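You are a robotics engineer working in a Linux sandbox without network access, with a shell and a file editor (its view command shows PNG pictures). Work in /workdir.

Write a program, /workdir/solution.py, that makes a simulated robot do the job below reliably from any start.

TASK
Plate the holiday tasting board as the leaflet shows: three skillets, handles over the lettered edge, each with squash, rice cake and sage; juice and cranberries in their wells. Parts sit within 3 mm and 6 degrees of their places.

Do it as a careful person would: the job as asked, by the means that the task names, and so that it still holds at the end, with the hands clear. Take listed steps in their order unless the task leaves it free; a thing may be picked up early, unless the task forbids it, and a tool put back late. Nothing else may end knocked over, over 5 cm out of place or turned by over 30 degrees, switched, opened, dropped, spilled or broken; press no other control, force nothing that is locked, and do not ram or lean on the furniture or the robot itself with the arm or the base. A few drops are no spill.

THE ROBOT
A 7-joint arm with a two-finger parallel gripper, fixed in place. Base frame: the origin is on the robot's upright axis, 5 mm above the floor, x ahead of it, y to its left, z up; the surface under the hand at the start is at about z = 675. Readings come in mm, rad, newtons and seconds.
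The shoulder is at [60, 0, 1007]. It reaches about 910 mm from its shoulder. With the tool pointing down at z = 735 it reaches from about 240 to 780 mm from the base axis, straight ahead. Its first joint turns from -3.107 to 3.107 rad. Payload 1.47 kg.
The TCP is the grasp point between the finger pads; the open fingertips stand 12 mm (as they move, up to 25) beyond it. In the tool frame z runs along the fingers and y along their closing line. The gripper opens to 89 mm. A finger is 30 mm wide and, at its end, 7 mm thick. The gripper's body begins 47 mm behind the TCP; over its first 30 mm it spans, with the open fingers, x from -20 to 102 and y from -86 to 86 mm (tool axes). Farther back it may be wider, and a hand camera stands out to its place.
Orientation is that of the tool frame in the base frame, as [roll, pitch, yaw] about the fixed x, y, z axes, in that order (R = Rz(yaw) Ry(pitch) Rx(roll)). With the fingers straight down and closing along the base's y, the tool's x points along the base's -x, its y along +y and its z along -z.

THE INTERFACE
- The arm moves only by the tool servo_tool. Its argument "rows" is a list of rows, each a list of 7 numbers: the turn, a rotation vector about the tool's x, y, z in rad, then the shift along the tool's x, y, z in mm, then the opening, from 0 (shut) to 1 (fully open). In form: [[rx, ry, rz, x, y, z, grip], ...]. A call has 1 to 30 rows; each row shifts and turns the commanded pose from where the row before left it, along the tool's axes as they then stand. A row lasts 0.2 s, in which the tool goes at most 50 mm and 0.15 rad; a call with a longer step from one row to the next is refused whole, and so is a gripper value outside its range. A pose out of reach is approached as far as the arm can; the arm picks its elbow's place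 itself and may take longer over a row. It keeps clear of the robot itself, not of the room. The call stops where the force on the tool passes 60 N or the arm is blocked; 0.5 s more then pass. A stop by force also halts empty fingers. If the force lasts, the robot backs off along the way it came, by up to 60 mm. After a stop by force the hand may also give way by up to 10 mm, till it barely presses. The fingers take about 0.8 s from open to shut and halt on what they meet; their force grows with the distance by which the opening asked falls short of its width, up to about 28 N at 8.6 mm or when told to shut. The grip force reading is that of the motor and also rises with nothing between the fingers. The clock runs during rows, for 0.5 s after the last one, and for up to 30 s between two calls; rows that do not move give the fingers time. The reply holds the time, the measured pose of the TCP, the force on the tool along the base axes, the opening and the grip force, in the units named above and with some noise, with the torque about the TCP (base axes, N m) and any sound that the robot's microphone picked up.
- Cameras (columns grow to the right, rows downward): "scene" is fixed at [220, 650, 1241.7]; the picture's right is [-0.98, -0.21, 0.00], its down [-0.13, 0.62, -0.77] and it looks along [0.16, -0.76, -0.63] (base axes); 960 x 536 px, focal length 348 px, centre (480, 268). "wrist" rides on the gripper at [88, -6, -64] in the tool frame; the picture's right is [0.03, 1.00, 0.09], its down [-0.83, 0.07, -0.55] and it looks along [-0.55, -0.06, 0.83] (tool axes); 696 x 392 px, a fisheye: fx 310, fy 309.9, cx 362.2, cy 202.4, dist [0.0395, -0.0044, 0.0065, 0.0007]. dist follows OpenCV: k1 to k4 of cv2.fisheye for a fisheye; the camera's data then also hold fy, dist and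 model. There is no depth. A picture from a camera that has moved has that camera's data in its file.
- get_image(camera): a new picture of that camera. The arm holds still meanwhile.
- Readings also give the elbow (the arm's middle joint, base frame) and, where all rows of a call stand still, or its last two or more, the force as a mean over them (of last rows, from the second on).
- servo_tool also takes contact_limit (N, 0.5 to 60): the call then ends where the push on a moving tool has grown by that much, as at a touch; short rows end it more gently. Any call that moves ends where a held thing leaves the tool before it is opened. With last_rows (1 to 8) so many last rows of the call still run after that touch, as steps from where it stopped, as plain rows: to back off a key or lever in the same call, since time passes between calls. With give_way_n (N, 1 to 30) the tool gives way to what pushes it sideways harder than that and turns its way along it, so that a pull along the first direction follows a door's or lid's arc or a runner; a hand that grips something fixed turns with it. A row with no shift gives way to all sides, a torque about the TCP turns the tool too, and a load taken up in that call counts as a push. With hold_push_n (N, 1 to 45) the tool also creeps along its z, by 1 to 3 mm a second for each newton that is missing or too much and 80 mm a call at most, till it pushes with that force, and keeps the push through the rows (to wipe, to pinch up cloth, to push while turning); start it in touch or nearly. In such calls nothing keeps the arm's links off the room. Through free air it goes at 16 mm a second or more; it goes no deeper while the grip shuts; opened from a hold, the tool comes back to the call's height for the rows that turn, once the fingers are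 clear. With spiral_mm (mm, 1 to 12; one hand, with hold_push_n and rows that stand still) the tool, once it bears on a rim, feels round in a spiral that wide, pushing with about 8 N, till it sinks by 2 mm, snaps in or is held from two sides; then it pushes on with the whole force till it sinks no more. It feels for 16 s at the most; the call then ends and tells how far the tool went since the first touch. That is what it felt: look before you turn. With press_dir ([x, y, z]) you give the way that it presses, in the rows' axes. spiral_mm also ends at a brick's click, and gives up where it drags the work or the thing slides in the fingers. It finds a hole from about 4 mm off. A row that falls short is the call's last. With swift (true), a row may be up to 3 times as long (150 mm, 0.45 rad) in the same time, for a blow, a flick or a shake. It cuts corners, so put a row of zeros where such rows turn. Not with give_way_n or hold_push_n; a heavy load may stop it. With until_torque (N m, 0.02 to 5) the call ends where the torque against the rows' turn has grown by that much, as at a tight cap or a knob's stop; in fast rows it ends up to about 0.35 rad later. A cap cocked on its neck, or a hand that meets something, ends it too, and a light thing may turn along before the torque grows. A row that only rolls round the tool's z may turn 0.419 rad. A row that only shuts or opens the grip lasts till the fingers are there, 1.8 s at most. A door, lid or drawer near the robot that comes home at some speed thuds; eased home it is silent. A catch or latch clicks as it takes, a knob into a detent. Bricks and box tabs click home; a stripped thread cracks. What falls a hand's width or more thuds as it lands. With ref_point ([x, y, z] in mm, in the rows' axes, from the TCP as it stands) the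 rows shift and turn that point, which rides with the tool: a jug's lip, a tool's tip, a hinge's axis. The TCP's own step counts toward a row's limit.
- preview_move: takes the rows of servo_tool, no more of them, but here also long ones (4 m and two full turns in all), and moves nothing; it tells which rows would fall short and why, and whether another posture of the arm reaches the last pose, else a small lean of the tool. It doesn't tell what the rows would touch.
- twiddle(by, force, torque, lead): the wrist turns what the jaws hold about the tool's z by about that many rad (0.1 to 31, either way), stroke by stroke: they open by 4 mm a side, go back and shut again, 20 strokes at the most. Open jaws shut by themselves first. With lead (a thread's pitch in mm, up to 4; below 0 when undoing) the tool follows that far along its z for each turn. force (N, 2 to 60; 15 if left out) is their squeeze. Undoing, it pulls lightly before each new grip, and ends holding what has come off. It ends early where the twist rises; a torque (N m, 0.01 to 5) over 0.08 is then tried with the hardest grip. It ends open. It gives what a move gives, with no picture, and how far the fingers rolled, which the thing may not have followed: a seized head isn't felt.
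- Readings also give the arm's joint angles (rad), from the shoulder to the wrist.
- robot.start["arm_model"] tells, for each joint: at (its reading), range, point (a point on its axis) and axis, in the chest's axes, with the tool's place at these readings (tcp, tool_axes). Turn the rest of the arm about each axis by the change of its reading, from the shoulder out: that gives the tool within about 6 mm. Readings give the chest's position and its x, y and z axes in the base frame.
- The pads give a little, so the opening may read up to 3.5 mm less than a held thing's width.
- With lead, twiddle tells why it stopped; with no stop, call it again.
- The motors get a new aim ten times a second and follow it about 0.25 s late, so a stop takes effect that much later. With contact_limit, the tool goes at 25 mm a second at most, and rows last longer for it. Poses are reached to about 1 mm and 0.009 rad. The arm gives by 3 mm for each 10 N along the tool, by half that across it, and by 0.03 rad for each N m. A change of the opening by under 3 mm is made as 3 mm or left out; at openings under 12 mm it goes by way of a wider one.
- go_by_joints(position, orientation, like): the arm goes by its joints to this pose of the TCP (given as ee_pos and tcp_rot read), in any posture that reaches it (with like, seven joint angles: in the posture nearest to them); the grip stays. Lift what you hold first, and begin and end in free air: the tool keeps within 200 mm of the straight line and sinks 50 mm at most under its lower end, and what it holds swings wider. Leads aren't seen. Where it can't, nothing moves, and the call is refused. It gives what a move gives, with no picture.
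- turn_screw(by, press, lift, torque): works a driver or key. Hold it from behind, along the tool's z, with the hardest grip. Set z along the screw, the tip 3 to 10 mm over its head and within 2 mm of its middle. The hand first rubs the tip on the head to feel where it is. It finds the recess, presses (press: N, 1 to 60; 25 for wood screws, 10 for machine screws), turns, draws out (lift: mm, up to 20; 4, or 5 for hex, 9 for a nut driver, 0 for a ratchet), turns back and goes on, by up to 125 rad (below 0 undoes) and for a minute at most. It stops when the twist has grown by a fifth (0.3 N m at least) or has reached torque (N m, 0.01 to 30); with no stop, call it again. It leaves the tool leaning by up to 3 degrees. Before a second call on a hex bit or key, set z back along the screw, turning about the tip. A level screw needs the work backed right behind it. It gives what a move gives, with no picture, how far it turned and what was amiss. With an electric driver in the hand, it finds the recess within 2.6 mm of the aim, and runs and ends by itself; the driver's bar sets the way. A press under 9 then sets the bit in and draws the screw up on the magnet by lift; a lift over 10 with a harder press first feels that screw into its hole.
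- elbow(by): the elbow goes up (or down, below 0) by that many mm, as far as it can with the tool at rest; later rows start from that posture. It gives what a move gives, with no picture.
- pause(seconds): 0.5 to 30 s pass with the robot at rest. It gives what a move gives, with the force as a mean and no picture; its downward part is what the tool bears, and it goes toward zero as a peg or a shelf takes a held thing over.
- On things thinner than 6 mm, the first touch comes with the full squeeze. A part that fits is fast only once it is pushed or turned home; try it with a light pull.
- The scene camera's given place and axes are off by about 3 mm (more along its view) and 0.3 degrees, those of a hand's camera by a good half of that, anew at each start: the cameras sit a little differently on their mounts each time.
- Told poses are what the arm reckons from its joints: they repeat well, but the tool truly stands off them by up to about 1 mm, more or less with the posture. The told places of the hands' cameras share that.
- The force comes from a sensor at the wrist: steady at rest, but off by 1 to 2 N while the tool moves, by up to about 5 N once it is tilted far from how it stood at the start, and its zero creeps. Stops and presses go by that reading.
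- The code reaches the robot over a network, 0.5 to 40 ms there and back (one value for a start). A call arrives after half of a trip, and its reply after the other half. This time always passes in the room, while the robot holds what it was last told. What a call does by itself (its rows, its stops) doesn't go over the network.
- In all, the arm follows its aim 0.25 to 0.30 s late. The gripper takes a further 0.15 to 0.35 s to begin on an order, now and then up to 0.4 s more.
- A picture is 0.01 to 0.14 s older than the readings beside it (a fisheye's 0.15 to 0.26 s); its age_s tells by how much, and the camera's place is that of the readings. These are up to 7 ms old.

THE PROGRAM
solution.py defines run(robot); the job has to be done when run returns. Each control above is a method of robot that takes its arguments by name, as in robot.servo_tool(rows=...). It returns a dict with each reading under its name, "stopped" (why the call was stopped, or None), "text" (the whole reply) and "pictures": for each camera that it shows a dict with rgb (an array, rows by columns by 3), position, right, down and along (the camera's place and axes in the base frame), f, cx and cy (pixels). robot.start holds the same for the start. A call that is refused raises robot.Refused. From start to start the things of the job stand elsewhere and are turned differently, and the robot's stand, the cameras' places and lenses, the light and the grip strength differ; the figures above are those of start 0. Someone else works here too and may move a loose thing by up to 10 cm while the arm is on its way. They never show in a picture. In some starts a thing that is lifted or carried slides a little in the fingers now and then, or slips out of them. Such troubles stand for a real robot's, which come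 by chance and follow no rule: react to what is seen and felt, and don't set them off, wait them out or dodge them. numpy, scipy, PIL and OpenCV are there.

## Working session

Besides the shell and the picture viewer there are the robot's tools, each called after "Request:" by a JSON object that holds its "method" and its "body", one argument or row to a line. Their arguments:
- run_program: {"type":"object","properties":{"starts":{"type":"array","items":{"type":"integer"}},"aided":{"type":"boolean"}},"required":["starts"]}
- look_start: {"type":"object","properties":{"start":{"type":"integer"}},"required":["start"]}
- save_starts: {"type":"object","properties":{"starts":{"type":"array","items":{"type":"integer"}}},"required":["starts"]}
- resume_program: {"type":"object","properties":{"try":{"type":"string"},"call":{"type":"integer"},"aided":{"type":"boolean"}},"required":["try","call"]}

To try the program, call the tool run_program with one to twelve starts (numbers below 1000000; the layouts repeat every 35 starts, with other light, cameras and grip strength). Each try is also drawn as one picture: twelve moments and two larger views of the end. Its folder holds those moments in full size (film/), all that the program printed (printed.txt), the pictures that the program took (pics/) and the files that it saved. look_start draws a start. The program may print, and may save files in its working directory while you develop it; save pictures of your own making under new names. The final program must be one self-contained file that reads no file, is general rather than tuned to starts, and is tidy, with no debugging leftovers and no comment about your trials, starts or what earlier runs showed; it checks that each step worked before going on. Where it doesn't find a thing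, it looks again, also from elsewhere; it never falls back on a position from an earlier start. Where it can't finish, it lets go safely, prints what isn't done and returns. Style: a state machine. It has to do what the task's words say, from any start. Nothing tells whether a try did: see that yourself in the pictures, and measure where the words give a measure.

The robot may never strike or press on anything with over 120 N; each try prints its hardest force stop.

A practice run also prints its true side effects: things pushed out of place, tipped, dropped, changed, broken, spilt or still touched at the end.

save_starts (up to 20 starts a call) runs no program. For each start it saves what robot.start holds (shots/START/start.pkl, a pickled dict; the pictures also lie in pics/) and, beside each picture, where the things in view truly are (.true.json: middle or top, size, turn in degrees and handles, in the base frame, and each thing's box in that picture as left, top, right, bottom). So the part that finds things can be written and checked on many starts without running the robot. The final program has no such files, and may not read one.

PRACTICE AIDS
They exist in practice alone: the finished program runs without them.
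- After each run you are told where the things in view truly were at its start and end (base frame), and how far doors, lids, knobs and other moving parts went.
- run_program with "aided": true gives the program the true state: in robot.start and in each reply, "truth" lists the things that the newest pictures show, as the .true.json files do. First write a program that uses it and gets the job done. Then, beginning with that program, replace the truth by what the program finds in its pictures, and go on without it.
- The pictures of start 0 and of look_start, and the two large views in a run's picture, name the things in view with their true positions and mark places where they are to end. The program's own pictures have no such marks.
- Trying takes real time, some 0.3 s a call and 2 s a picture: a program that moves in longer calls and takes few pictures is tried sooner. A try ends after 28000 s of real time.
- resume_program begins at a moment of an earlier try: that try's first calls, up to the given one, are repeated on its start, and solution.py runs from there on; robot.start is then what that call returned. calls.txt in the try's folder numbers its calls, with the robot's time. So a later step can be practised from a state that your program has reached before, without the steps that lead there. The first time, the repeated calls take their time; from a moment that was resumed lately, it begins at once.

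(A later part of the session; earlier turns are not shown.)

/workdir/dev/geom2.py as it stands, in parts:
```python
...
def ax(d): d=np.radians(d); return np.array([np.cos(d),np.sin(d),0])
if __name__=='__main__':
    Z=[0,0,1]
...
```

```bash
cd /workdir && cat src/d_plan.py dev/aided_job.py
```

```text
# ---------------------------------------------------------------------------------- planning

PAD_HALF_WIDTH = 15.0


def grid(xs, ys, zs):
    return np.stack(np.meshgrid(xs, ys, zs), axis=-1).reshape(-1, 3).astype(float)


@lru_cache
def finger_points(opening):
    """Points on both fingers, in the tool frame."""
    inner, tip = opening / 2, tip_length(opening)
    across = np.linspace(-PAD_HALF_WIDTH, PAD_HALF_WIDTH, 5)
    one = np.vstack([grid(across, [inner, inner + 7], [tip, tip - 8]),
                     grid(across, [inner, inner + 12], [tip - 17, tip - 28]),
                     grid(across[::2], [inner + 18], [tip - 40])])
    return np.vstack([one, one * [1, -1, 1]])


@lru_cache
def body_points(opening):
    """Points on the finger links, the gripper's body, the camera and the wrist."""
    inner, tip = opening / 2, tip_length(opening)
    link = np.vstack([grid([-20, 0, 20], [inner + 30], [tip - 53]),
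                      grid([-20, 0, 20], [inner + 42, max(inner + 42, 68)], [-47])])
    ring = heading(np.linspace(0, 2 * np.pi, 24, endpoint=False))
    return np.vstack([link, link * [1, -1, 1],
                      grid(np.linspace(-20, 20, 4), np.linspace(-40, 40, 7), [-47]),
                      grid(np.linspace(30, 106, 7), np.linspace(-28, 28, 5), [-47]),
                      grid([110], np.linspace(-28, 28, 5), [-75, -100]),
                      ring * [40, 54, 0] - [0, 0, 72], ring * [44, 54, 0] - [0, 0, 110],
                      ring * 50 - [0, 0, 160], ring * 55 - [0, 0, 220], ring * 60 - [0, 0, 290]])


def hand_points(opening):
    return np.vstack([finger_points(opening), body_points(opening)])


def part_points(world, kind):
    ring = heading(np.linspace(0, 2 * np.pi, 16, endpoint=False))
    points = [ring * radius + z * UP for radius, z in kind.profile] + [ring * kind.radius / 2]
    if kind is SKILLET:
        points.append(grid([-8, 8], np.linspace(-86, -46, 5), [14]))
    return np.vstack(points) * world.scale


@dataclass
class Hold:
    """One way to hold a part."""
    tool: Pose    # the tool in the part's frame
    width: float  # expected width between the pads
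    gap: float    # how much wider the fingers stand to come and go
    cost: float


def pad_hold(point, yaw, pitch, width, gap, cost=0.0):
    """The pads close on the upright line through point and reach down to its height."""
    R = tool_pose([0, 0, 0], yaw, pitch).R
    corner = -PAD_HALF_WIDTH * np.sign(pitch)
    on_line = R @ [corner * min(abs(pitch) / 0.7, 0.85), 0, tip_length(width)]
    lowest = R @ [corner, 0, tip_length(width)]
    tool = Pose(point - np.array([on_line[0], on_line[1], lowest[2]]), R)
    return Hold(tool, width, gap, cost + 4 * abs(pitch) + 6 * pitch ** 2)


def holds(world, part):
    kind, wide, tall = part.kind, world.wide, world.tall
    over_rim = (TRAY_RIM - TRAY_FLOOR) * tall + 1.5
    if kind is SKILLET:
        found = [pad_hold(world.scale * [0, -(63 + 15 * abs(pitch)), 11.5 - 5 * abs(pitch)],
                          side * np.pi / 2, pitch, 17.3 * wide, 16)
                 for side in (-1, 1) for pitch in np.arange(0, 0.91, 0.15)]
        for angle in np.radians(np.arange(-45, 226, 15)):
            for side in (-1, 1):
                R = tool_pose([0, 0, 0], angle + side * np.pi / 2, 0, side * rim_lean(world)).R
                wall = world.scale * (35.3 * heading(angle) + 11 * UP)
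                found.append(Hold(Pose(wall - tip_length(6) * R[:, 2], R), 5.7 * wide, 14, 12.0))
        return found
    if kind is SQUASH:
        return [pad_hold(max(over_rim, 16 * tall - 6) * UP, 0, pitch, 48.1 * wide, 9, 10 * pitch)
                for pitch in np.arange(0, 0.61, 0.1)]
    if kind is RICE:
        return [pad_hold((over_rim + 0.5) * UP, 0, pitch, 38.6 * wide, 10)
                for pitch in np.arange(0, 0.73, 0.12)]
    if kind is SAGE:
        return [pad_hold(over_rim * UP, np.pi / 4 + skew, pitch,
                         wide * np.hypot(10.45 * np.cos(skew), 15.1 * np.sin(skew)), 12, 6 * abs(skew))
                for skew in np.radians(np.arange(-75, 91, 15)) for pitch in np.arange(0, 0.73, 0.12)]
    if kind is POT:
        return [pad_hold(18 * tall * UP, 0, pitch, 50.5 * wide, 12)
                for pitch in np.arange(0, 1.06, 0.15)]
    return [pad_hold(73 * tall * UP, 0, pitch, 19.3 * wide, 16) for pitch in np.arange(0, 1.06, 0.15)]


def rim_lean(world):
    """How far the skillet's wall leans outward."""
    return np.arctan(0.72 * world.wide / world.tall)


def same_poses(kind, pose):
    """All poses in which the part looks as it does in this one."""
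    turns = np.arange(0, 2 * np.pi - 1e-6, kind.period or np.pi / 12)
    return [pose @ upright([0, 0, 0], turn) for turn in turns]


def approach(pose, distance):
    """The pose from which the fingers go straight in: from above, in the plane of the pads."""
    closing = pose.R[:, 1]
    way = UP - (UP @ closing) * closing
    return pose.shifted(distance * way / norm(way))


def posture_cost(pose, headroom=0.0):
    """How awkward the pose is for the arm; infinite if it is out of reach."""
    spare = min(spare_reach(pose), spare_reach(pose.shifted(headroom * UP)))
    twist = abs(tool_angles(pose)[0])
    cramp = min(norm(wrist_centre(pose)[:2]), span(pose @ [105, 0, -60]))
    if spare < 0 or twist > 3.3 or cramp < 105 or pose.tilt < np.radians(108):
        return np.inf
    return (2 * max(0, 1 - spare / 30) + 20 * max(0, twist - 2.6) ** 2 + 0.1 * twist
            + 3 * max(0, 1 - (cramp - 105) / 100))


def grasp_cost(pose, hold, obstacles):
    cost = posture_cost(pose, headroom=45)
    if not np.isfinite(cost):
        return cost
    aside, above = obstacles.gaps(pose @ finger_points(hold.width + hold.gap))
    finger_room = aside[above < 1.5].min(initial=50)
    body_room = obstacles.clearance(pose @ body_points(hold.width + hold.gap))
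    if finger_room < 1 or body_room < 2:
        return np.inf
    return cost + 8 * max(0, 1 - finger_room / 10) ** 2 + 8 * max(0, 1 - body_room / 25) ** 2


@dataclass
class Plan:
    hold: Hold
    pick: Pose    # of the tool
    target: Pose  # of the part, in the board's frame
    cost: float


def plans(world, part, targets):
    """Ways to bring the part to one of the targets (pose, extra cost), the best first."""
    obstacles = world.obstacles(without=part)
    if part.kind is SQUASH:
        obstacles = World.obstacles(without_skillet_walls(world), without=part)
    found = []
    for hold in holds(world, part):
        picks = [pose @ hold.tool for pose in same_poses(part.kind, part.pose)]
        picks = [(grasp_cost(pick, hold, obstacles) + failure_cost(part, pick), pick) for pick in picks]
        picks = [(cost, pick) for cost, pick in picks if np.isfinite(cost)]
        for target, extra in targets if picks else []:
            put = target @ hold.tool
            put_cost = hold.cost + extra + grasp_cost(put, hold, obstacles)
            if np.isfinite(put_cost):
                cost, pick = min(((cost + 0.15 * abs(wrap(put.yaw - pick.yaw)), pick)
                                  for cost, pick in picks), key=lambda option: option[0])
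                found.append(Plan(hold, pick, world.board.inverse() @ target, put_cost + cost))
    return sorted(found, key=lambda plan: plan.cost)


def without_skillet_walls(world):
    """The world as fingers see it that are to go into a skillet."""
    other = World()
    other.__dict__.update(world.__dict__, parts=[
        part for part in world.parts if not (part.kind is SKILLET and part.placed)])
    return other


def failure_cost(part, pick):
    return sum(6.0 for failed in part.failed_grasps
               if norm(failed.p - pick.p) < 25 and np.abs(failed.R - pick.R).max() < 0.3)


def route(start, goal, points, obstacles, margin=14.0):
    """Waypoints round the base from start to goal, as low as the things in the way allow."""
    a, b = (np.array([span(pose.p), azimuth(pose.p), pose.p[2], *tool_angles(pose)])
            for pose in (start, goal))
    d = b - a
    travel = np.hypot(d[0], d[1] * max(a[0], b[0]))
    count = int(max(travel / 42, (abs(d[1] + d[3]) + norm(d[4:])) / 0.14)) + 1

    def waypoint(t, z):
        distance, angle, _, yaw, pitch, roll = a + t * d
        pose = tool_pose(polar(distance, angle, z), angle + yaw, pitch, roll)
        for _ in range(60):
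            if spare_reach(pose) >= (0 if 0 < t < 1 else -4):
                break
            pose = pose.shifted(-5 * heading(angle))
        return pose

    steps = np.linspace(0, 1, count + 1)
    heights = a[2] + steps * d[2]
    if travel > 2 or count > 1:
        for _ in range(2):
            lifts = [obstacles.lift_needed(waypoint(t, z) @ points, 18.0, margin)
                     for t, z in zip(steps, heights)]
            heights = np.maximum(heights, ndimage.maximum_filter1d(heights + lifts, 3))
    return [waypoint(t, z) for t, z in zip(steps, heights)] + [goal]


CAMERA_IN_TOOL = np.array([88.0, 0.0, -67.0])
SIGHT_IN_TOOL = np.array([-np.sin(0.33), 0.0, np.cos(0.33)])  # passes well clear of the fingers


def viewpoints(point, distance, yaw, pitch, obstacles, opening):
    """Tool poses that show the point from about that distance, yaw and pitch, the best first."""
    found = []
    for turn in np.radians(np.arange(-150, 181, 30)):
        for lean in (0.0, 0.2, 0.45, 0.75):
            for farther in (0, 35, 70, 130):
                R = tool_pose([0, 0, 0], yaw + turn, min(pitch + lean, 1.1)).R
                pose = Pose(point - R @ (CAMERA_IN_TOOL + (distance + farther) * SIGHT_IN_TOOL), R)
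                cost = 0.3 * posture_cost(pose) + 2 * abs(turn) + 3 * lean + farther / 40
                if np.isfinite(cost):
                    found.append((cost, pose))
    hand = hand_points(opening)
    for _, pose in sorted(found, key=lambda option: option[0]):
        if obstacles.clearance(pose @ hand) > 20:
            yield pose

import pickle
NAMES={SKILLET:'skillet',SQUASH:'squash',RICE:'rice',SAGE:'sage',BOTTLE:'bottle',POT:'pot'}
def run(robot):
    arm=Arm(robot); W=World(); shots=[]; T0=robot.start['truth']
    def pic(tag,part=None):
        o=robot.get_image(camera='wrist')
        shots.append(dict(tag=tag,pic=o['pictures']['wrist'],truth=o['truth'],p=arm.pose.p,R=arm.pose.R,opening=arm.opening,kind=part and part.kind.name,at=part and part.pose.p))
        for k in KINDS:
            L=[t for t in o['truth'] if NAMES[k] in t['name']]; P=W.of_kind(k)
            if len(L)==len(P):
                for t,q in zip(L,P):
                    new=topose(k,t); q.tilt=t['tilt']
                    if q is not part and norm(new.p-q.pose.p)>4: print('   MOVED',k.name,q.pose.p.round(),new.p.round(),t['tilt'],'seen at',tag,part and part.kind.name)
                    q.pose=new
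        b=[t for t in o['truth'] if 'board' in t['name']]
        if b and norm(b[0]['centre'][:2]-W.board.p[:2])>2:
            print('   BOARD MOVED',W.board.p,b[0]['centre'],b[0]['yaw']); W.board=upright([*b[0]['centre'][:2],W.board.p[2]],np.radians(b[0]['yaw']))
    def topose(k,t):
        P=upright([*t['centre'][:2],t['foot_top_z'][0]+(0.8 if k is SAGE else 0)],np.radians(t['yaw']))
        return P@Pose([0,21.8*W.wide,0]) if k is SKILLET else P
    b=T0[0]; W.wide=b['size'][0]/320; W.tall=T0[2]['size'][2]/86; W.table=(b['foot_top_z'][0]+T0[2]['foot_top_z'][0]+b['foot_top_z'][1]-22*W.tall)/3
    W.board=upright([*b['centre'][:2],W.table+22*W.tall],np.radians(b['yaw']))
    for k in KINDS: W.parts+=[Part(k,topose(k,t)) for t in T0 if NAMES[k] in t['name']]
    def safe(az): return tool_pose(polar(490,az,W.table+250),az)
    def travel(goal,held=None,extra=None,settle=2):
        pts=hand_points(arm.asked_opening)
        if extra is not None: pts=np.vstack([pts,extra])
        way=route(arm.aim,goal,pts,W.obstacles(held))
        if held is None and (arm.twisted and norm(goal.p-arm.aim.p)>200 or not arm.can_reach(way)):
            print('   reset',arm.joints)
            up=Pose(polar(min(span(arm.aim.p),490),azimuth(arm.aim.p),W.table+220),arm.aim.R)
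            arm.move(route(arm.aim,up,pts,W.obstacles())); arm.raise_elbow(safe(azimuth(goal.p)))
            way=route(arm.aim,goal,pts,W.obstacles())
        ok=arm.move(way,settle=settle)
        if not ok: print('   travel stopped',arm.stopped,arm.joints,arm.pose.p,goal.p.round())
        return ok
    try:
        shots.append(dict(tag='start',pic=robot.start['pictures']['wrist'],scene=robot.start['pictures']['scene'],truth=T0,p=arm.pose.p,R=arm.pose.R,opening=arm.opening))
        az0=azimuth(arm.pose.p); z0=arm.pose.p[2]
        arm.raise_elbow(tool_pose(polar(430,az0,z0),az0,0.3)); arm.move([arm.aim],settle=1); pic('first')
        arm.move([tool_pose(polar(520,az0,z0),az0,0.6)],settle=2); pic('first')
        azs=[azimuth(q.pose.p) for q in W.parts]
        for k,az in enumerate(np.arange(min(azs)-0.2,max(azs)+0.3,0.26)):
            travel(tool_pose(polar(410 if k%2 else 530,az,W.table+235),az,0.42 if k%2 else 0.8)); pic('survey')
        for dy in (0,2.0,-2.0):
            travel(next(viewpoints(W.board.p,300,azimuth(W.board.p)+dy,0.1,W.obstacles(),89))); pic('board')
        for kind in KINDS:
            for well,part in enumerate(W.of_kind(kind)):
              for attempt in range(3):
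                if getattr(part,'tilt',0)>20: print('   TIPPED',part.tilt); break
                targets=[(t,0) for t in same_poses(kind,W.place(kind,well))]
                P=plans(W,part,targets)
                if not P: print('NO PLAN',kind.name,part.pose.p); break
                pl=P[0]; dist=230 if kind is SKILLET else 170 if kind is not BOTTLE else 210
                arm.asked_opening=pl.hold.width+pl.hold.gap
                was=part.pose
                travel(next(viewpoints(W.middle(kind,part.pose),dist,pl.pick.yaw,max(0,tool_angles(pl.pick)[1]),W.obstacles(),arm.asked_opening))); pic('look',part)
                if norm(was.p-part.pose.p)>3: print('   TARGET MOVED',was.p.round(),part.pose.p.round()); continue
                travel(approach(pl.pick,30),held=part,settle=0)
                ok=arm.move([pl.pick],step=5,touch=4,settle=1)
                e1=(arm.pose.p-pl.pick.p).round(1)
                if kind.soft:
                    ask=pl.hold.width-1.0; arm.set_opening(ask); f0=arm.squeeze
                    for i in range(3):
                        if arm.squeeze>2.3: break
                        ask-=(3.7-arm.squeeze)/3.2; arm.set_opening(pl.hold.width+4); arm.set_opening(ask)
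                else: arm.set_opening(pl.hold.width-(2.5 if kind is POT else 9)); f0=0
                print(kind.name,well,'r',round(span(pl.pick.p)),'cost',round(pl.cost,1),tool_angles(pl.pick).round(2),ok,e1,'w/s',round(arm.opening/W.wide,1),f0,arm.squeeze,end=' ')
                rel=arm.pose.inverse()@part.pose; w0=arm.opening
                arm.move([approach(pl.pick,25)],step=12,settle=2); pic('lifted',part)
                if arm.stopped: print('   LIFT STOP',arm.stopped)
                put=W.board@pl.target@pl.hold.tool
                hover=put.shifted((22 if kind is SQUASH else 16)*UP)
                ok=travel(hover,held=part,extra=pl.hold.tool.inverse()@part_points(W,kind)); pic('hover',part)
                rel2=arm.pose.inverse()@part.pose
                if norm(rel2.p-rel.p)>2 or part.tilt>1 or abs(arm.opening-w0)>.4 or abs(wrap(rel.yaw-rel2.yaw))>.06: print('\n   SLID',(rel2.p-rel.p).round(1),round(np.degrees(wrap(rel.yaw-rel2.yaw))),part.tilt,arm.opening,arm.squeeze,part.pose.p.round())
                if norm(rel2.p-rel.p)>20: continue
                e2=(arm.pose.p-hover.p).round(1)
                near=put.shifted((4+(8 if not kind.soft else 2 if kind is SQUASH else 0))*UP)
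                arm.move([near],step=5,touch=3,settle=1); e3=(arm.pose.p-near.p).round(1)
                arm.aim=Pose(arm.pose.p,arm.aim.R); arm.move([near]); e4=(arm.pose.p-near.p).round(1)
                ok=arm.move([put.shifted((2.7 if kind is SQUASH else -2)*UP)],step=.8 if kind.soft else 1.5,touch=1.5 if kind.soft else 3)
                print('|',e2,e3,e4,(arm.pose.p-put.p).round(1),ok,end=' ')
                arm.set_opening(arm.opening+(2.6 if kind is SQUASH else pl.hold.gap))
                arm.move([approach(arm.aim,25)],step=12)
                travel(next(viewpoints(W.middle(kind,W.place(kind,well)),dist,put.yaw,0,W.obstacles(),arm.asked_opening))); pic('check',part)
                err=W.place(kind,well).inverse()@part.pose
                print('=>',err.p.round(1),round(np.degrees(wrap(err.yaw,kind.period))) if kind.period else '',part.tilt)
                part.placed=True
                if norm(err.p[:2])<3: break
        travel(next(viewpoints(W.board.p,330,azimuth(W.board.p),0.3,W.obstacles(),89))); pic('final')
    finally:
        pickle.dump(shots,open('shots.pkl','wb'))
```

```bash
cd /workdir && cat dev/cam.py dev/geom1.py dev/plantest.py && ls runs/011_start5 runs/011_start5/pics | head -30 && du -sh runs/* shots && df -h /workdir | tail -1 && ls shots/0 shots/0/pics
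```

```text
import numpy as np, cv2
class Cam:
    def __init__(s,p):
        s.p=np.array(p['position'],float); R=np.array([p['right'],p['down'],p['along']],float)
        u,_,vt=np.linalg.svd(R); s.R=u@vt
        s.f=p['f']; s.fy=p.get('fy',p['f']); s.cx=p['cx']; s.cy=p['cy']; s.k=np.array(p['dist']) if p.get('model')=='fisheye' else None
        s.rgb=p['rgb']
    def proj(s,P):
        q=(np.asarray(P,float)-s.p)@s.R.T
        if s.k is None:
            z=np.where(q[...,2]>1,q[...,2],np.nan)
            return np.stack([s.cx+s.f*q[...,0]/z,s.cy+s.fy*q[...,1]/z],-1)
        r=np.hypot(q[...,0],q[...,1])+1e-9; t=np.arctan2(r,q[...,2]); t2=t*t
        d=t*(1+t2*(s.k[0]+t2*(s.k[1]+t2*(s.k[2]+t2*s.k[3]))))
        return np.stack([s.cx+s.f*d*q[...,0]/r,s.cy+s.fy*d*q[...,1]/r],-1)
    def ray(s,uv):
        uv=np.asarray(uv,float); x=(uv[...,0]-s.cx)/s.f; y=(uv[...,1]-s.cy)/s.fy
        if s.k is None:
            q=np.stack([x,y,np.ones_like(x)],-1); q/=np.linalg.norm(q,axis=-1,keepdims=True)
        else:
            d=np.hypot(x,y)+1e-12; t=d.copy()
            for _ in range(12):
                t2=t*t; t=d/(1+t2*(s.k[0]+t2*(s.k[1]+t2*(s.k[2]+t2*s.k[3]))))
            q=np.stack([np.sin(t)*x/d,np.sin(t)*y/d,np.cos(t)],-1)
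        return q@s.R
    def onz(s,uv,z):
        d=s.ray(uv); return s.p+d*((z-s.p[2])/d[...,2])[...,None]
    def ortho(s,x0,x1,y0,y1,z,res):
        X,Y=np.meshgrid(np.arange(x0,x1,res),np.arange(y1,y0,-res))
        uv=s.proj(np.stack([X,Y,np.full_like(X,z,dtype=float)],-1)).astype(np.float32)
        return cv2.remap(s.rgb,uv[...,0],uv[...,1],cv2.INTER_CUBIC)
import pickle,cv2,numpy as np,sys,copy
sys.path.insert(0,'dev')
from cam import Cam
from scipy.optimize import least_squares
from scipy.ndimage import gaussian_filter1d
from scipy.spatial.transform import Rotation as Rot
S=pickle.load(open('runs/008_start0/shots.pkl','rb'))
C=[Cam(s['pictures']['wrist']) for s in S]
def corr(c,m):
    d=copy.copy(c); d.p=c.p+m[:3]@c.R; d.R=Rot.from_rotvec(m[3:]/1000).as_matrix()@c.R; return d
idx=[i for i,s in enumerate(S) if s['tag']=='board']+[4,5,6]
W0=np.array([[-102,-28,36],[0,-28,36],[102,-28,36],[-122,55,18],[-61,55,18],[0,55,18],[98,53,25.]])
def contour(W,half):
    P=[];N=[]
    for (x,y,r),w0 in zip(W,W0):
        a=np.linspace(0,2*np.pi,int(w0[2]*2),endpoint=False);n=np.c_[np.cos(a),np.sin(a)]
        P.append([x,y]+r*n);N.append(n)
    for sgn in(-1,1):
        t=np.arange(-145,146,5.);P.append(np.c_[t,t*0+sgn*half]);N.append(np.c_[t*0,t*0-sgn])
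        t=np.arange(-75,76,5.);P.append(np.c_[t*0+sgn*160,t]);N.append(np.c_[t*0-sgn,t*0])
    return np.vstack(P),np.vstack(N)
def world(b,P):
    c,s=np.cos(b[3]),np.sin(b[3]);Q=b[4]*P@np.array([[c,s],[-s,c]])+b[:2]
    return np.concatenate([Q,np.full(Q.shape[:-1]+(1,),b[2])],-1)
x=np.r_[550,43,697,np.radians(4),318/320,np.zeros(6),W0.ravel(),90]
for w in (6,4,2.5,2):
    b,m,W,half=x[:5],x[5:11],x[11:32].reshape(7,3),x[32]
    P,N=contour(W,half);t=np.arange(-w-1,w+1.01,.1);obs=[]
    for i in idx:
        c=corr(C[i],m);g=np.log(cv2.GaussianBlur(c.rgb.astype(np.float32).mean(2),(0,0),.6)+5)
        uv=c.proj(world(b,P[:,None]+t[None,:,None]*N[:,None])).astype(np.float32)
        pr=cv2.remap(g,uv[...,0],uv[...,1],cv2.INTER_CUBIC)
        d=gaussian_filter1d(pr,3,axis=1,order=1)*10; d[-180:]=abs(d[-180:]);d[:,:10]=0;d[:,-10:]=0
        k=d.argmax(1);r=np.arange(len(k));ok=(d[r,k]>0.03)&(pr.min(1)>np.log(35))
        obs.append((i,ok,uv[r,k][ok]))
    def res(x):
        b,m,W,half=x[:5],x[5:11],x[11:32].reshape(7,3),x[32];P,N=contour(W,half);Pw=world(b,P);Nw=(world(b,P+N)-Pw)/b[4]
        return np.concatenate([((corr(C[i],m).onz(uv,b[2])-Pw[ok])*Nw[ok]).sum(1) for i,ok,uv in obs]+[m*0.1])
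    r=least_squares(res,x,loss='cauchy',f_scale=0.4,x_scale='jac');x=r.x
    print(w,np.median(abs(r.fun)),len(r.fun))
np.set_printoptions(precision=2,suppress=True)
print(x[:3],np.degrees(x[3]),x[4]*320,x[5:11]);print(x[11:32].reshape(7,3),x[32])
pickle.dump([(s['tag'],corr(c,x[5:11]),s['read']) for s,c in zip(S,C)],open('/tmp/c0.pkl','wb'))
b,m,W,half=x[:5],x[5:11],x[11:32].reshape(7,3),x[32];P,N=contour(W,half)
ims=[]
for i,ok,uv in obs:
    c=corr(C[i],m)
    def r1(d):
        bb=b+[d[0],d[1],d[2],d[3]/1000,0];Pw=world(bb,P);Nw=(world(bb,P+N)-Pw)/b[4]
        return ((c.onz(uv,bb[2])-Pw[ok])*Nw[ok]).sum(1)
    r=least_squares(r1,np.zeros(4),loss='cauchy',f_scale=0.3);print(i,r.x,np.median(abs(r.fun)).round(2),S[i]['read']['joint angles'])
    if len(ims)<4:
        a,bb=np.meshgrid(np.arange(-175,175,.5),np.arange(100,-100,-.5));u=c.proj(world(b,np.stack([a,bb],-1))).astype(np.float32)
        ims.append(cv2.remap(c.rgb,u[...,0],u[...,1],cv2.INTER_CUBIC)[...,::-1])
cv2.imwrite('/tmp/b.png',np.vstack([np.hstack(ims[:2]),np.hstack(ims[2:])]))
import sys,json,time; sys.path.insert(0,'.')
from solution import *
NAMES={SKILLET:'skillet',SQUASH:'squash',RICE:'rice',SAGE:'sage',BOTTLE:'bottle',POT:'pot'}
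for s in range(25):
    T0=json.load(open(f'shots/{s}/pics/000_scene.true.json'))['things']; W=World()
    b=T0[0]; W.wide=b['size'][0]/320; W.tall=T0[2]['size'][2]/86; W.table=b['foot_top_z'][0]
    W.board=upright([*b['centre'][:2],W.table+22*W.tall],np.radians(b['yaw']))
    def topose(k,t):
        P=upright([*t['centre'][:2],t['foot_top_z'][0]+(0.8 if k is SAGE else 0)],np.radians(t['yaw']))
        return P@Pose([0,21.8*W.wide,0]) if k is SKILLET else P
    for k in KINDS: W.parts+=[Part(k,topose(k,t)) for t in T0 if NAMES[k] in t['name']]
    out=[];t0=time.time()
    for k in KINDS:
        for well,part in enumerate(W.of_kind(k)):
            P=plans(W,part,[(t,0) for t in same_poses(k,W.place(k,well))])
            if not P: out.append(f'NONE {k.name} r{span(part.pose.p):.0f}')
            elif P[0].cost>7: a=tool_angles(P[0].pick); out.append(f'{k.name[:4]} r{span(part.pose.p):.0f} c{P[0].cost:.0f} p{a[1]:.2f} ro{a[2]:.1f};')
            part.pose=W.place(k,well); part.placed=True
    print(s,round(time.time()-t0),*out)
runs/011_start5:
calls.txt
film
film.png
pics
printed.txt
shots.pkl
solution.py

runs/011_start5/pics:
000_scene.json
000_scene.png
000_wrist.json
000_wrist.png
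003_wrist.json
003_wrist.png
006_wrist.json
006_wrist.png
009_wrist.json
009_wrist.png
013_wrist.json
013_wrist.png
016_wrist.json
016_wrist.png
019_wrist.json
019_wrist.png
023_wrist.json
023_wrist.png
026_wrist.json
026_wrist.png
21M	runs/002_start0
1.1M	runs/003_start4
17M	runs/004_start0
14M	runs/005_start0
38M	runs/006_start0
35M	runs/008_start0
31M	runs/009_start0
25M	runs/010_start1
26M	runs/010_start5
24M	runs/010_start7
104M	runs/011_start5
94M	runs/011_start7
85M	shots
/dev/vda        252G  1.9G   80G   3% /
shots/0:
pics
start.pkl

shots/0/pics:
000_scene.json
000_scene.png
000_scene.true.json
000_wrist.json
000_wrist.png
000_wrist.true.json
```

View /workdir/start0/pics/000_scene.png

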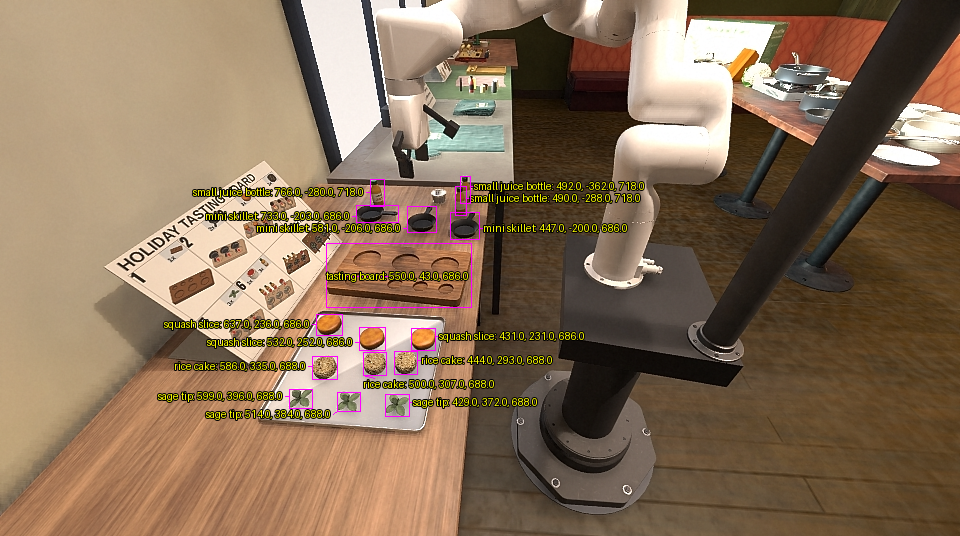

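View /workdir/start0/pics/000_wrist.png

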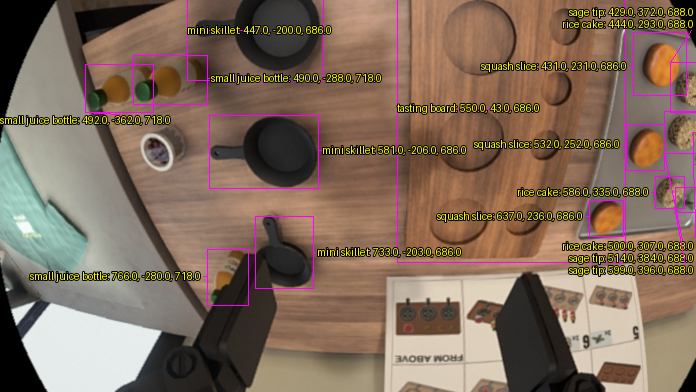

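```bash
cd /workdir && cat > dev/sheet.py <<'EOF'
import pickle,sys,cv2,numpy as np
def sheet(ims,cols,out,scale=1.0,labels=None):
    ims=[np.ascontiguousarray(i).copy() for i in ims]
    if scale!=1: ims=[cv2.resize(i,None,fx=scale,fy=scale,interpolation=cv2.INTER_AREA if scale<1 else cv2.INTER_CUBIC) for i in ims]
    h=max(i.shape[0] for i in ims); w=max(i.shape[1] for i in ims)
    ims=[i if i.ndim==3 else np.dstack([i]*3) for i in ims]
    ims=[cv2.copyMakeBorder(i,0,h-i.shape[0]+2,0,w-i.shape[1]+2,cv2.BORDER_CONSTANT) for i in ims]
    if labels:
        for i,l in zip(ims,labels): cv2.putText(i,str(l),(3,12),0,0.4,(255,255,0),1)
    while len(ims)%cols: ims.append(np.zeros_like(ims[0]))
    cv2.imwrite(out,np.vstack([np.hstack(ims[i:i+cols]) for i in range(0,len(ims),cols)])[...,::-1])
if __name__=='__main__':
    S=pickle.load(open(sys.argv[1]+'/shots.pkl','rb')); tags=sys.argv[2].split(',')
    L=[(i,s) for i,s in enumerate(S) if s['tag'] in tags]
    sheet([s['pic']['rgb'] for i,s in L],int(sys.argv[3]),'/tmp/s.png',float(sys.argv[4]),[f"{i} {s['tag']}" for i,s in L])
EOF
python dev/sheet.py runs/011_start5 start,first,survey,board 4 0.65
```

```text
(no output)
```

View /tmp/s.png

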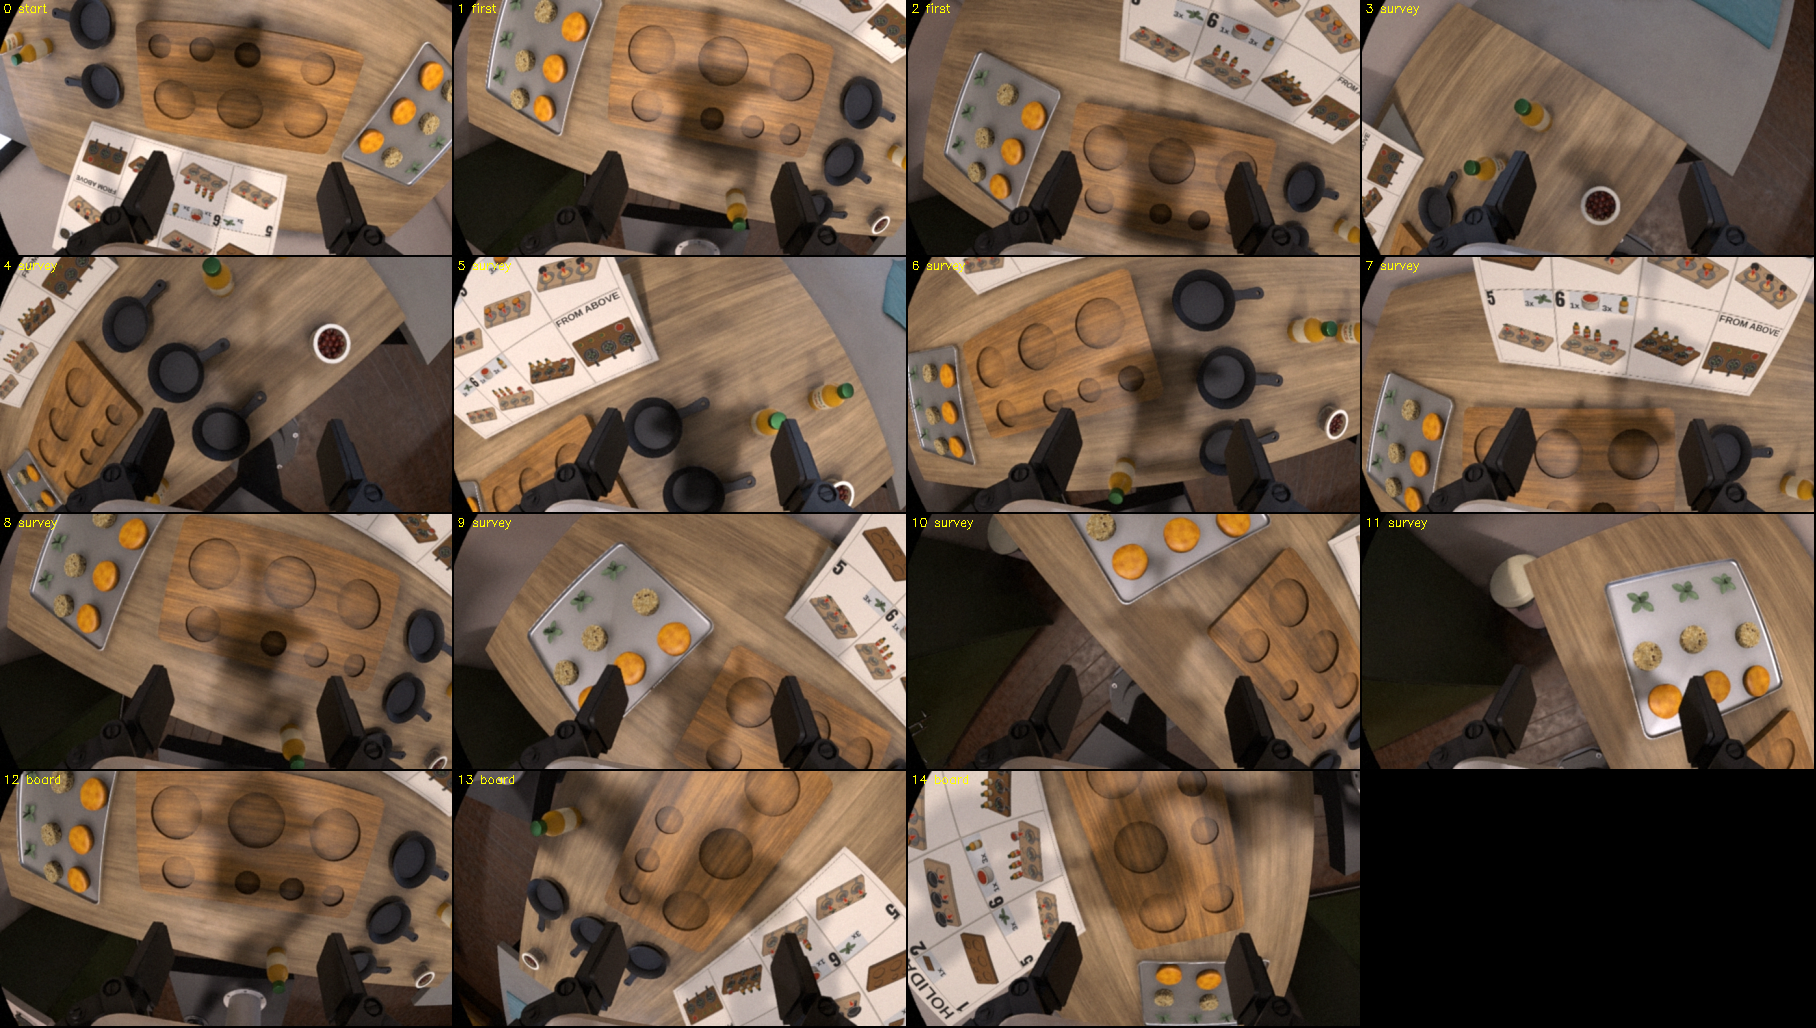

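```bash
cd /workdir && python - <<'EOF'
import pickle,sys
sys.path.insert(0,'dev')
from sheet import sheet
S=pickle.load(open('runs/011_start7/shots.pkl','rb'))
L=[];seen=set()
for i,s in enumerate(S):
    if s['tag'] in('look','lifted','hover','check'):
        k=(s['tag'],s['kind'])
        n=sum(1 for j in range(i) if (S[j]['tag'],S[j].get('kind'))==k)
        if n==1: L.append((i,s))
sheet([s['pic']['rgb'] for i,s in L],4,'/tmp/s.png',0.65,[f"{i} {s['tag']} {s['kind']}" for i,s in L])
EOF
```

```text
(no output)
```

View /tmp/s.png

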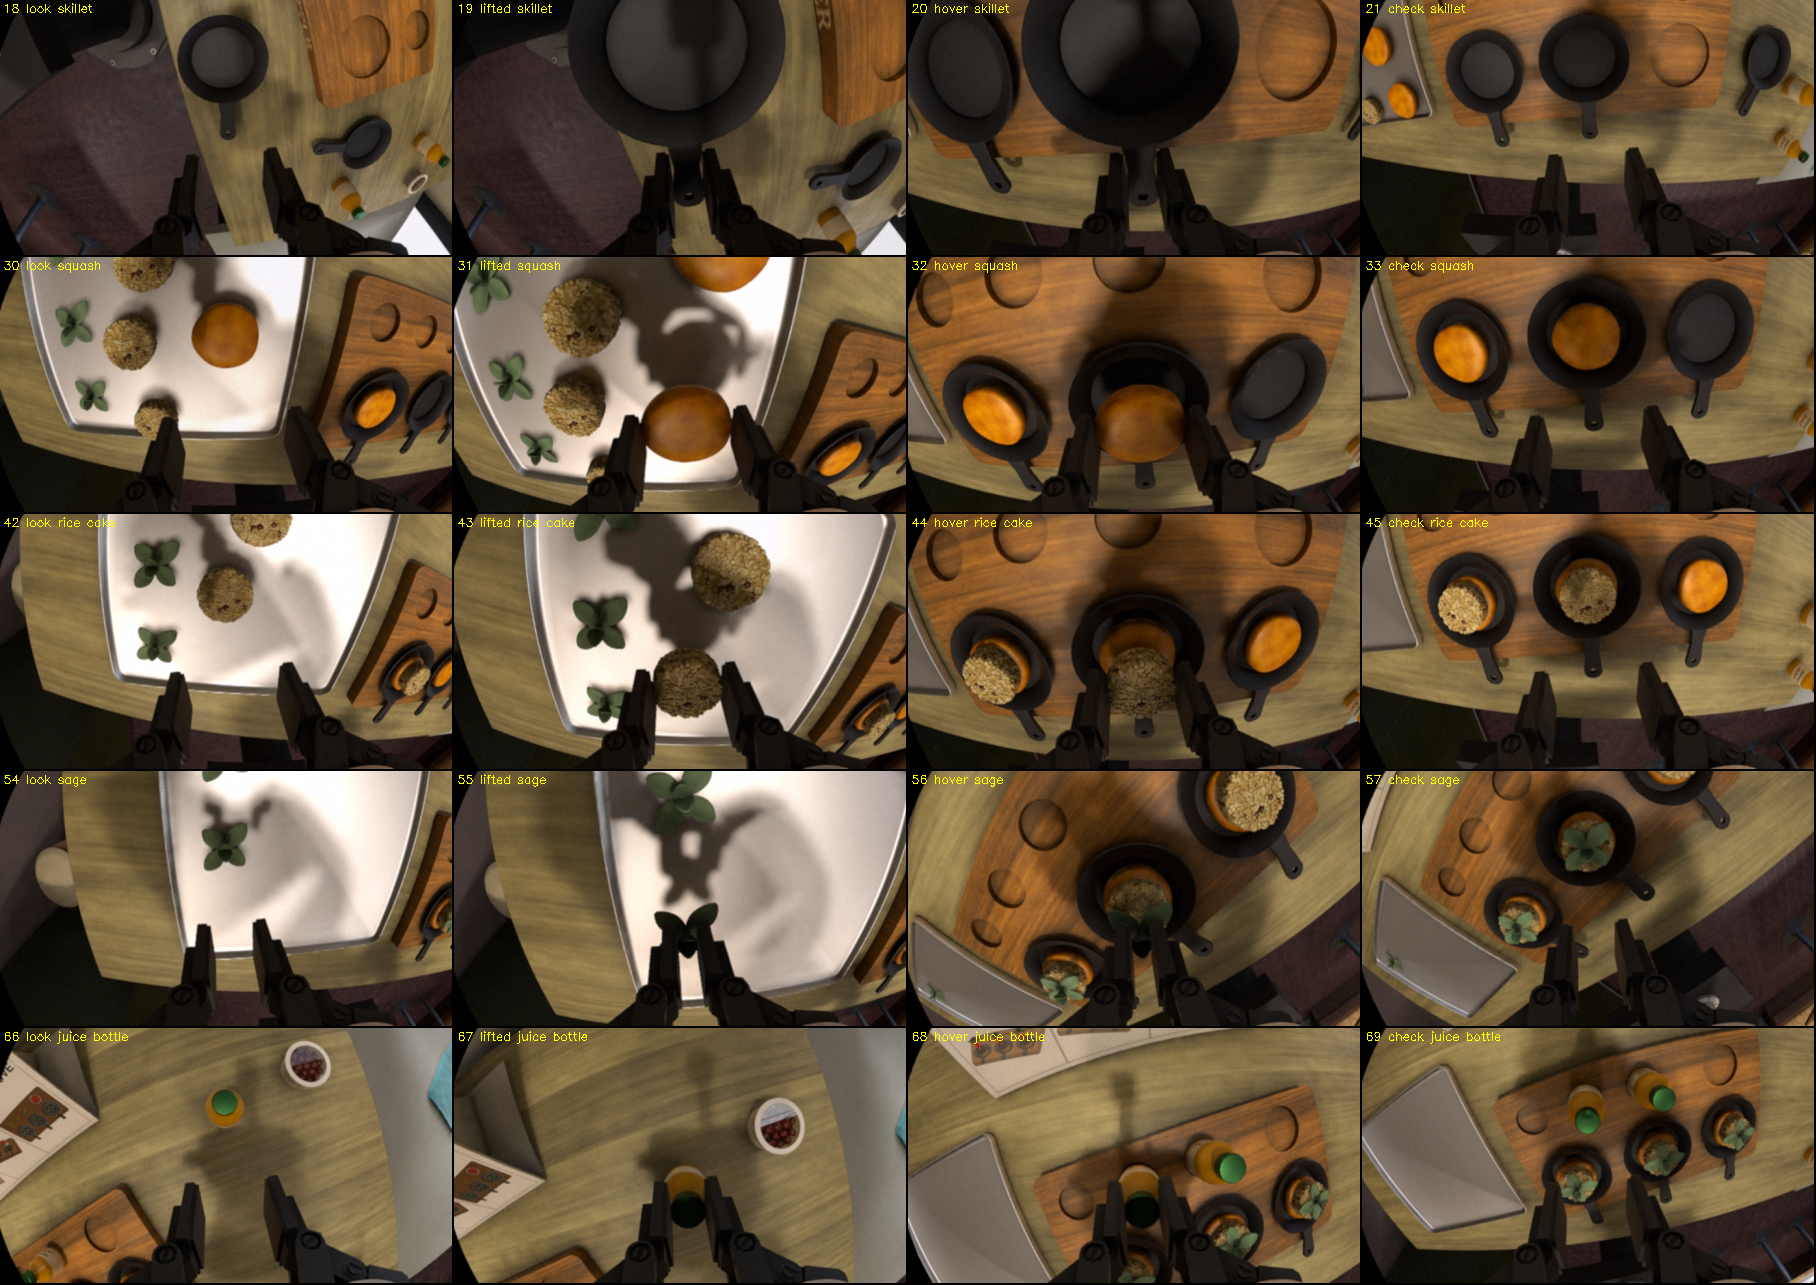

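```bash
cd /workdir && cat > dev/colours.py <<'EOF'
import pickle,json,sys,numpy as np,cv2
sys.path.insert(0,'dev'); from cam import Cam
from sheet import sheet
np.set_printoptions(precision=2,suppress=True,linewidth=200)
ims=[];rows={}
for s in range(25):
    st=pickle.load(open(f'shots/{s}/start.pkl','rb')); c=Cam(st['pictures']['wrist']); ims.append(c.rgb)
    T=json.load(open(f'shots/{s}/pics/000_scene.true.json'))['things']
    az=lambda p:np.degrees(np.arctan2(p[1],p[0]-60)); a0=az(st['ee_pos']); ab=az(T[0]['centre']); A=[az(t['centre']) for t in T]
    print(s,'start az %.0f r %.0f board %.0f  rel %.0f..%.0f'%(a0,np.hypot(st['ee_pos'][0]-60,st['ee_pos'][1]),ab,min(A)-ab,max(A)-ab),'scene',np.round(st['pictures']['scene']['position']),'table',T[0]['foot_top_z'][0])
sheet(ims,5,'/tmp/s.png',0.52,range(25))
EOF
python dev/colours.py
```

```text
0 start az -8 r 475 board 5  rel -45..40 scene [ 220.  650. 1242.] table 674.0
1 start az -16 r 405 board -20  rel -42..52 scene [  50. -500. 1229.] table 664.0
2 start az -2 r 474 board -14  rel -44..41 scene [  50. -500. 1428.] table 702.0
3 start az 36 r 393 board -10  rel -45..47 scene [ 220. -500. 1231.] table 666.0
4 start az 59 r 470 board 9  rel -52..48 scene [ 400.  500. 1300.] table 733.0
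5 start az 2 r 417 board -1  rel -57..47 scene [ 220.  650. 1528.] table 799.0
6 start az 46 r 421 board 64  rel -76..35 scene [ 220. -500. 1401.] table 832.0
7 start az 34 r 425 board -13  rel -43..45 scene [ 400. -500. 1476.] table 751.0
8 start az -9 r 302 board 18  rel -49..48 scene [ 220.  500. 1379.] table 812.0
9 start az 58 r 432 board 12  rel -47..41 scene [ 400. -500. 1456.] table 731.0
10 start az 35 r 484 board -24  rel -46..62 scene [ 220.  650. 1336.] table 767.0
11 start az -53 r 346 board -9  rel -44..48 scene [  50.  500. 1226.] table 660.0
12 start az 24 r 367 board 19  rel -66..44 scene [  50. -500. 1390.] table 663.0
13 start az 22 r 336 board -24  rel -44..58 scene [  50. -500. 1323.] table 753.0
14 start az 30 r 378 board 1  rel -47..52 scene [  50. -500. 1226.] table 660.0
15 start az 13 r 404 board 13  rel -46..46 scene [ 400.  650. 1240.] table 675.0
16 start az 6 r 383 board 7  rel -46..49 scene [  50.  650. 1342.] table 776.0
17 start az 57 r 406 board 21  rel -54..43 scene [  50. -500. 1257.] table 692.0
18 start az 23 r 367 board 13  rel -49..41 scene [ 400. -650. 1268.] table 702.0
19 start az 36 r 484 board 5  rel -65..54 scene [  50. -650. 1293.] table 726.0
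20 start az 21 r 409 board -8  rel -55..52 scene [ 400. -500. 1261.] table 694.0
21 start az 42 r 316 board -14  rel -48..49 scene [ 400. -500. 1422.] table 695.0
22 start az 48 r 385 board -7  rel -52..50 scene [ 220. -500. 1476.] table 750.0
23 start az -2 r 408 board 5  rel -43..43 scene [  50. -650. 1302.] table 737.0
24 start az 30 r 364 board -12  rel -51..52 scene [  50. -650. 1399.] table 829.0
```

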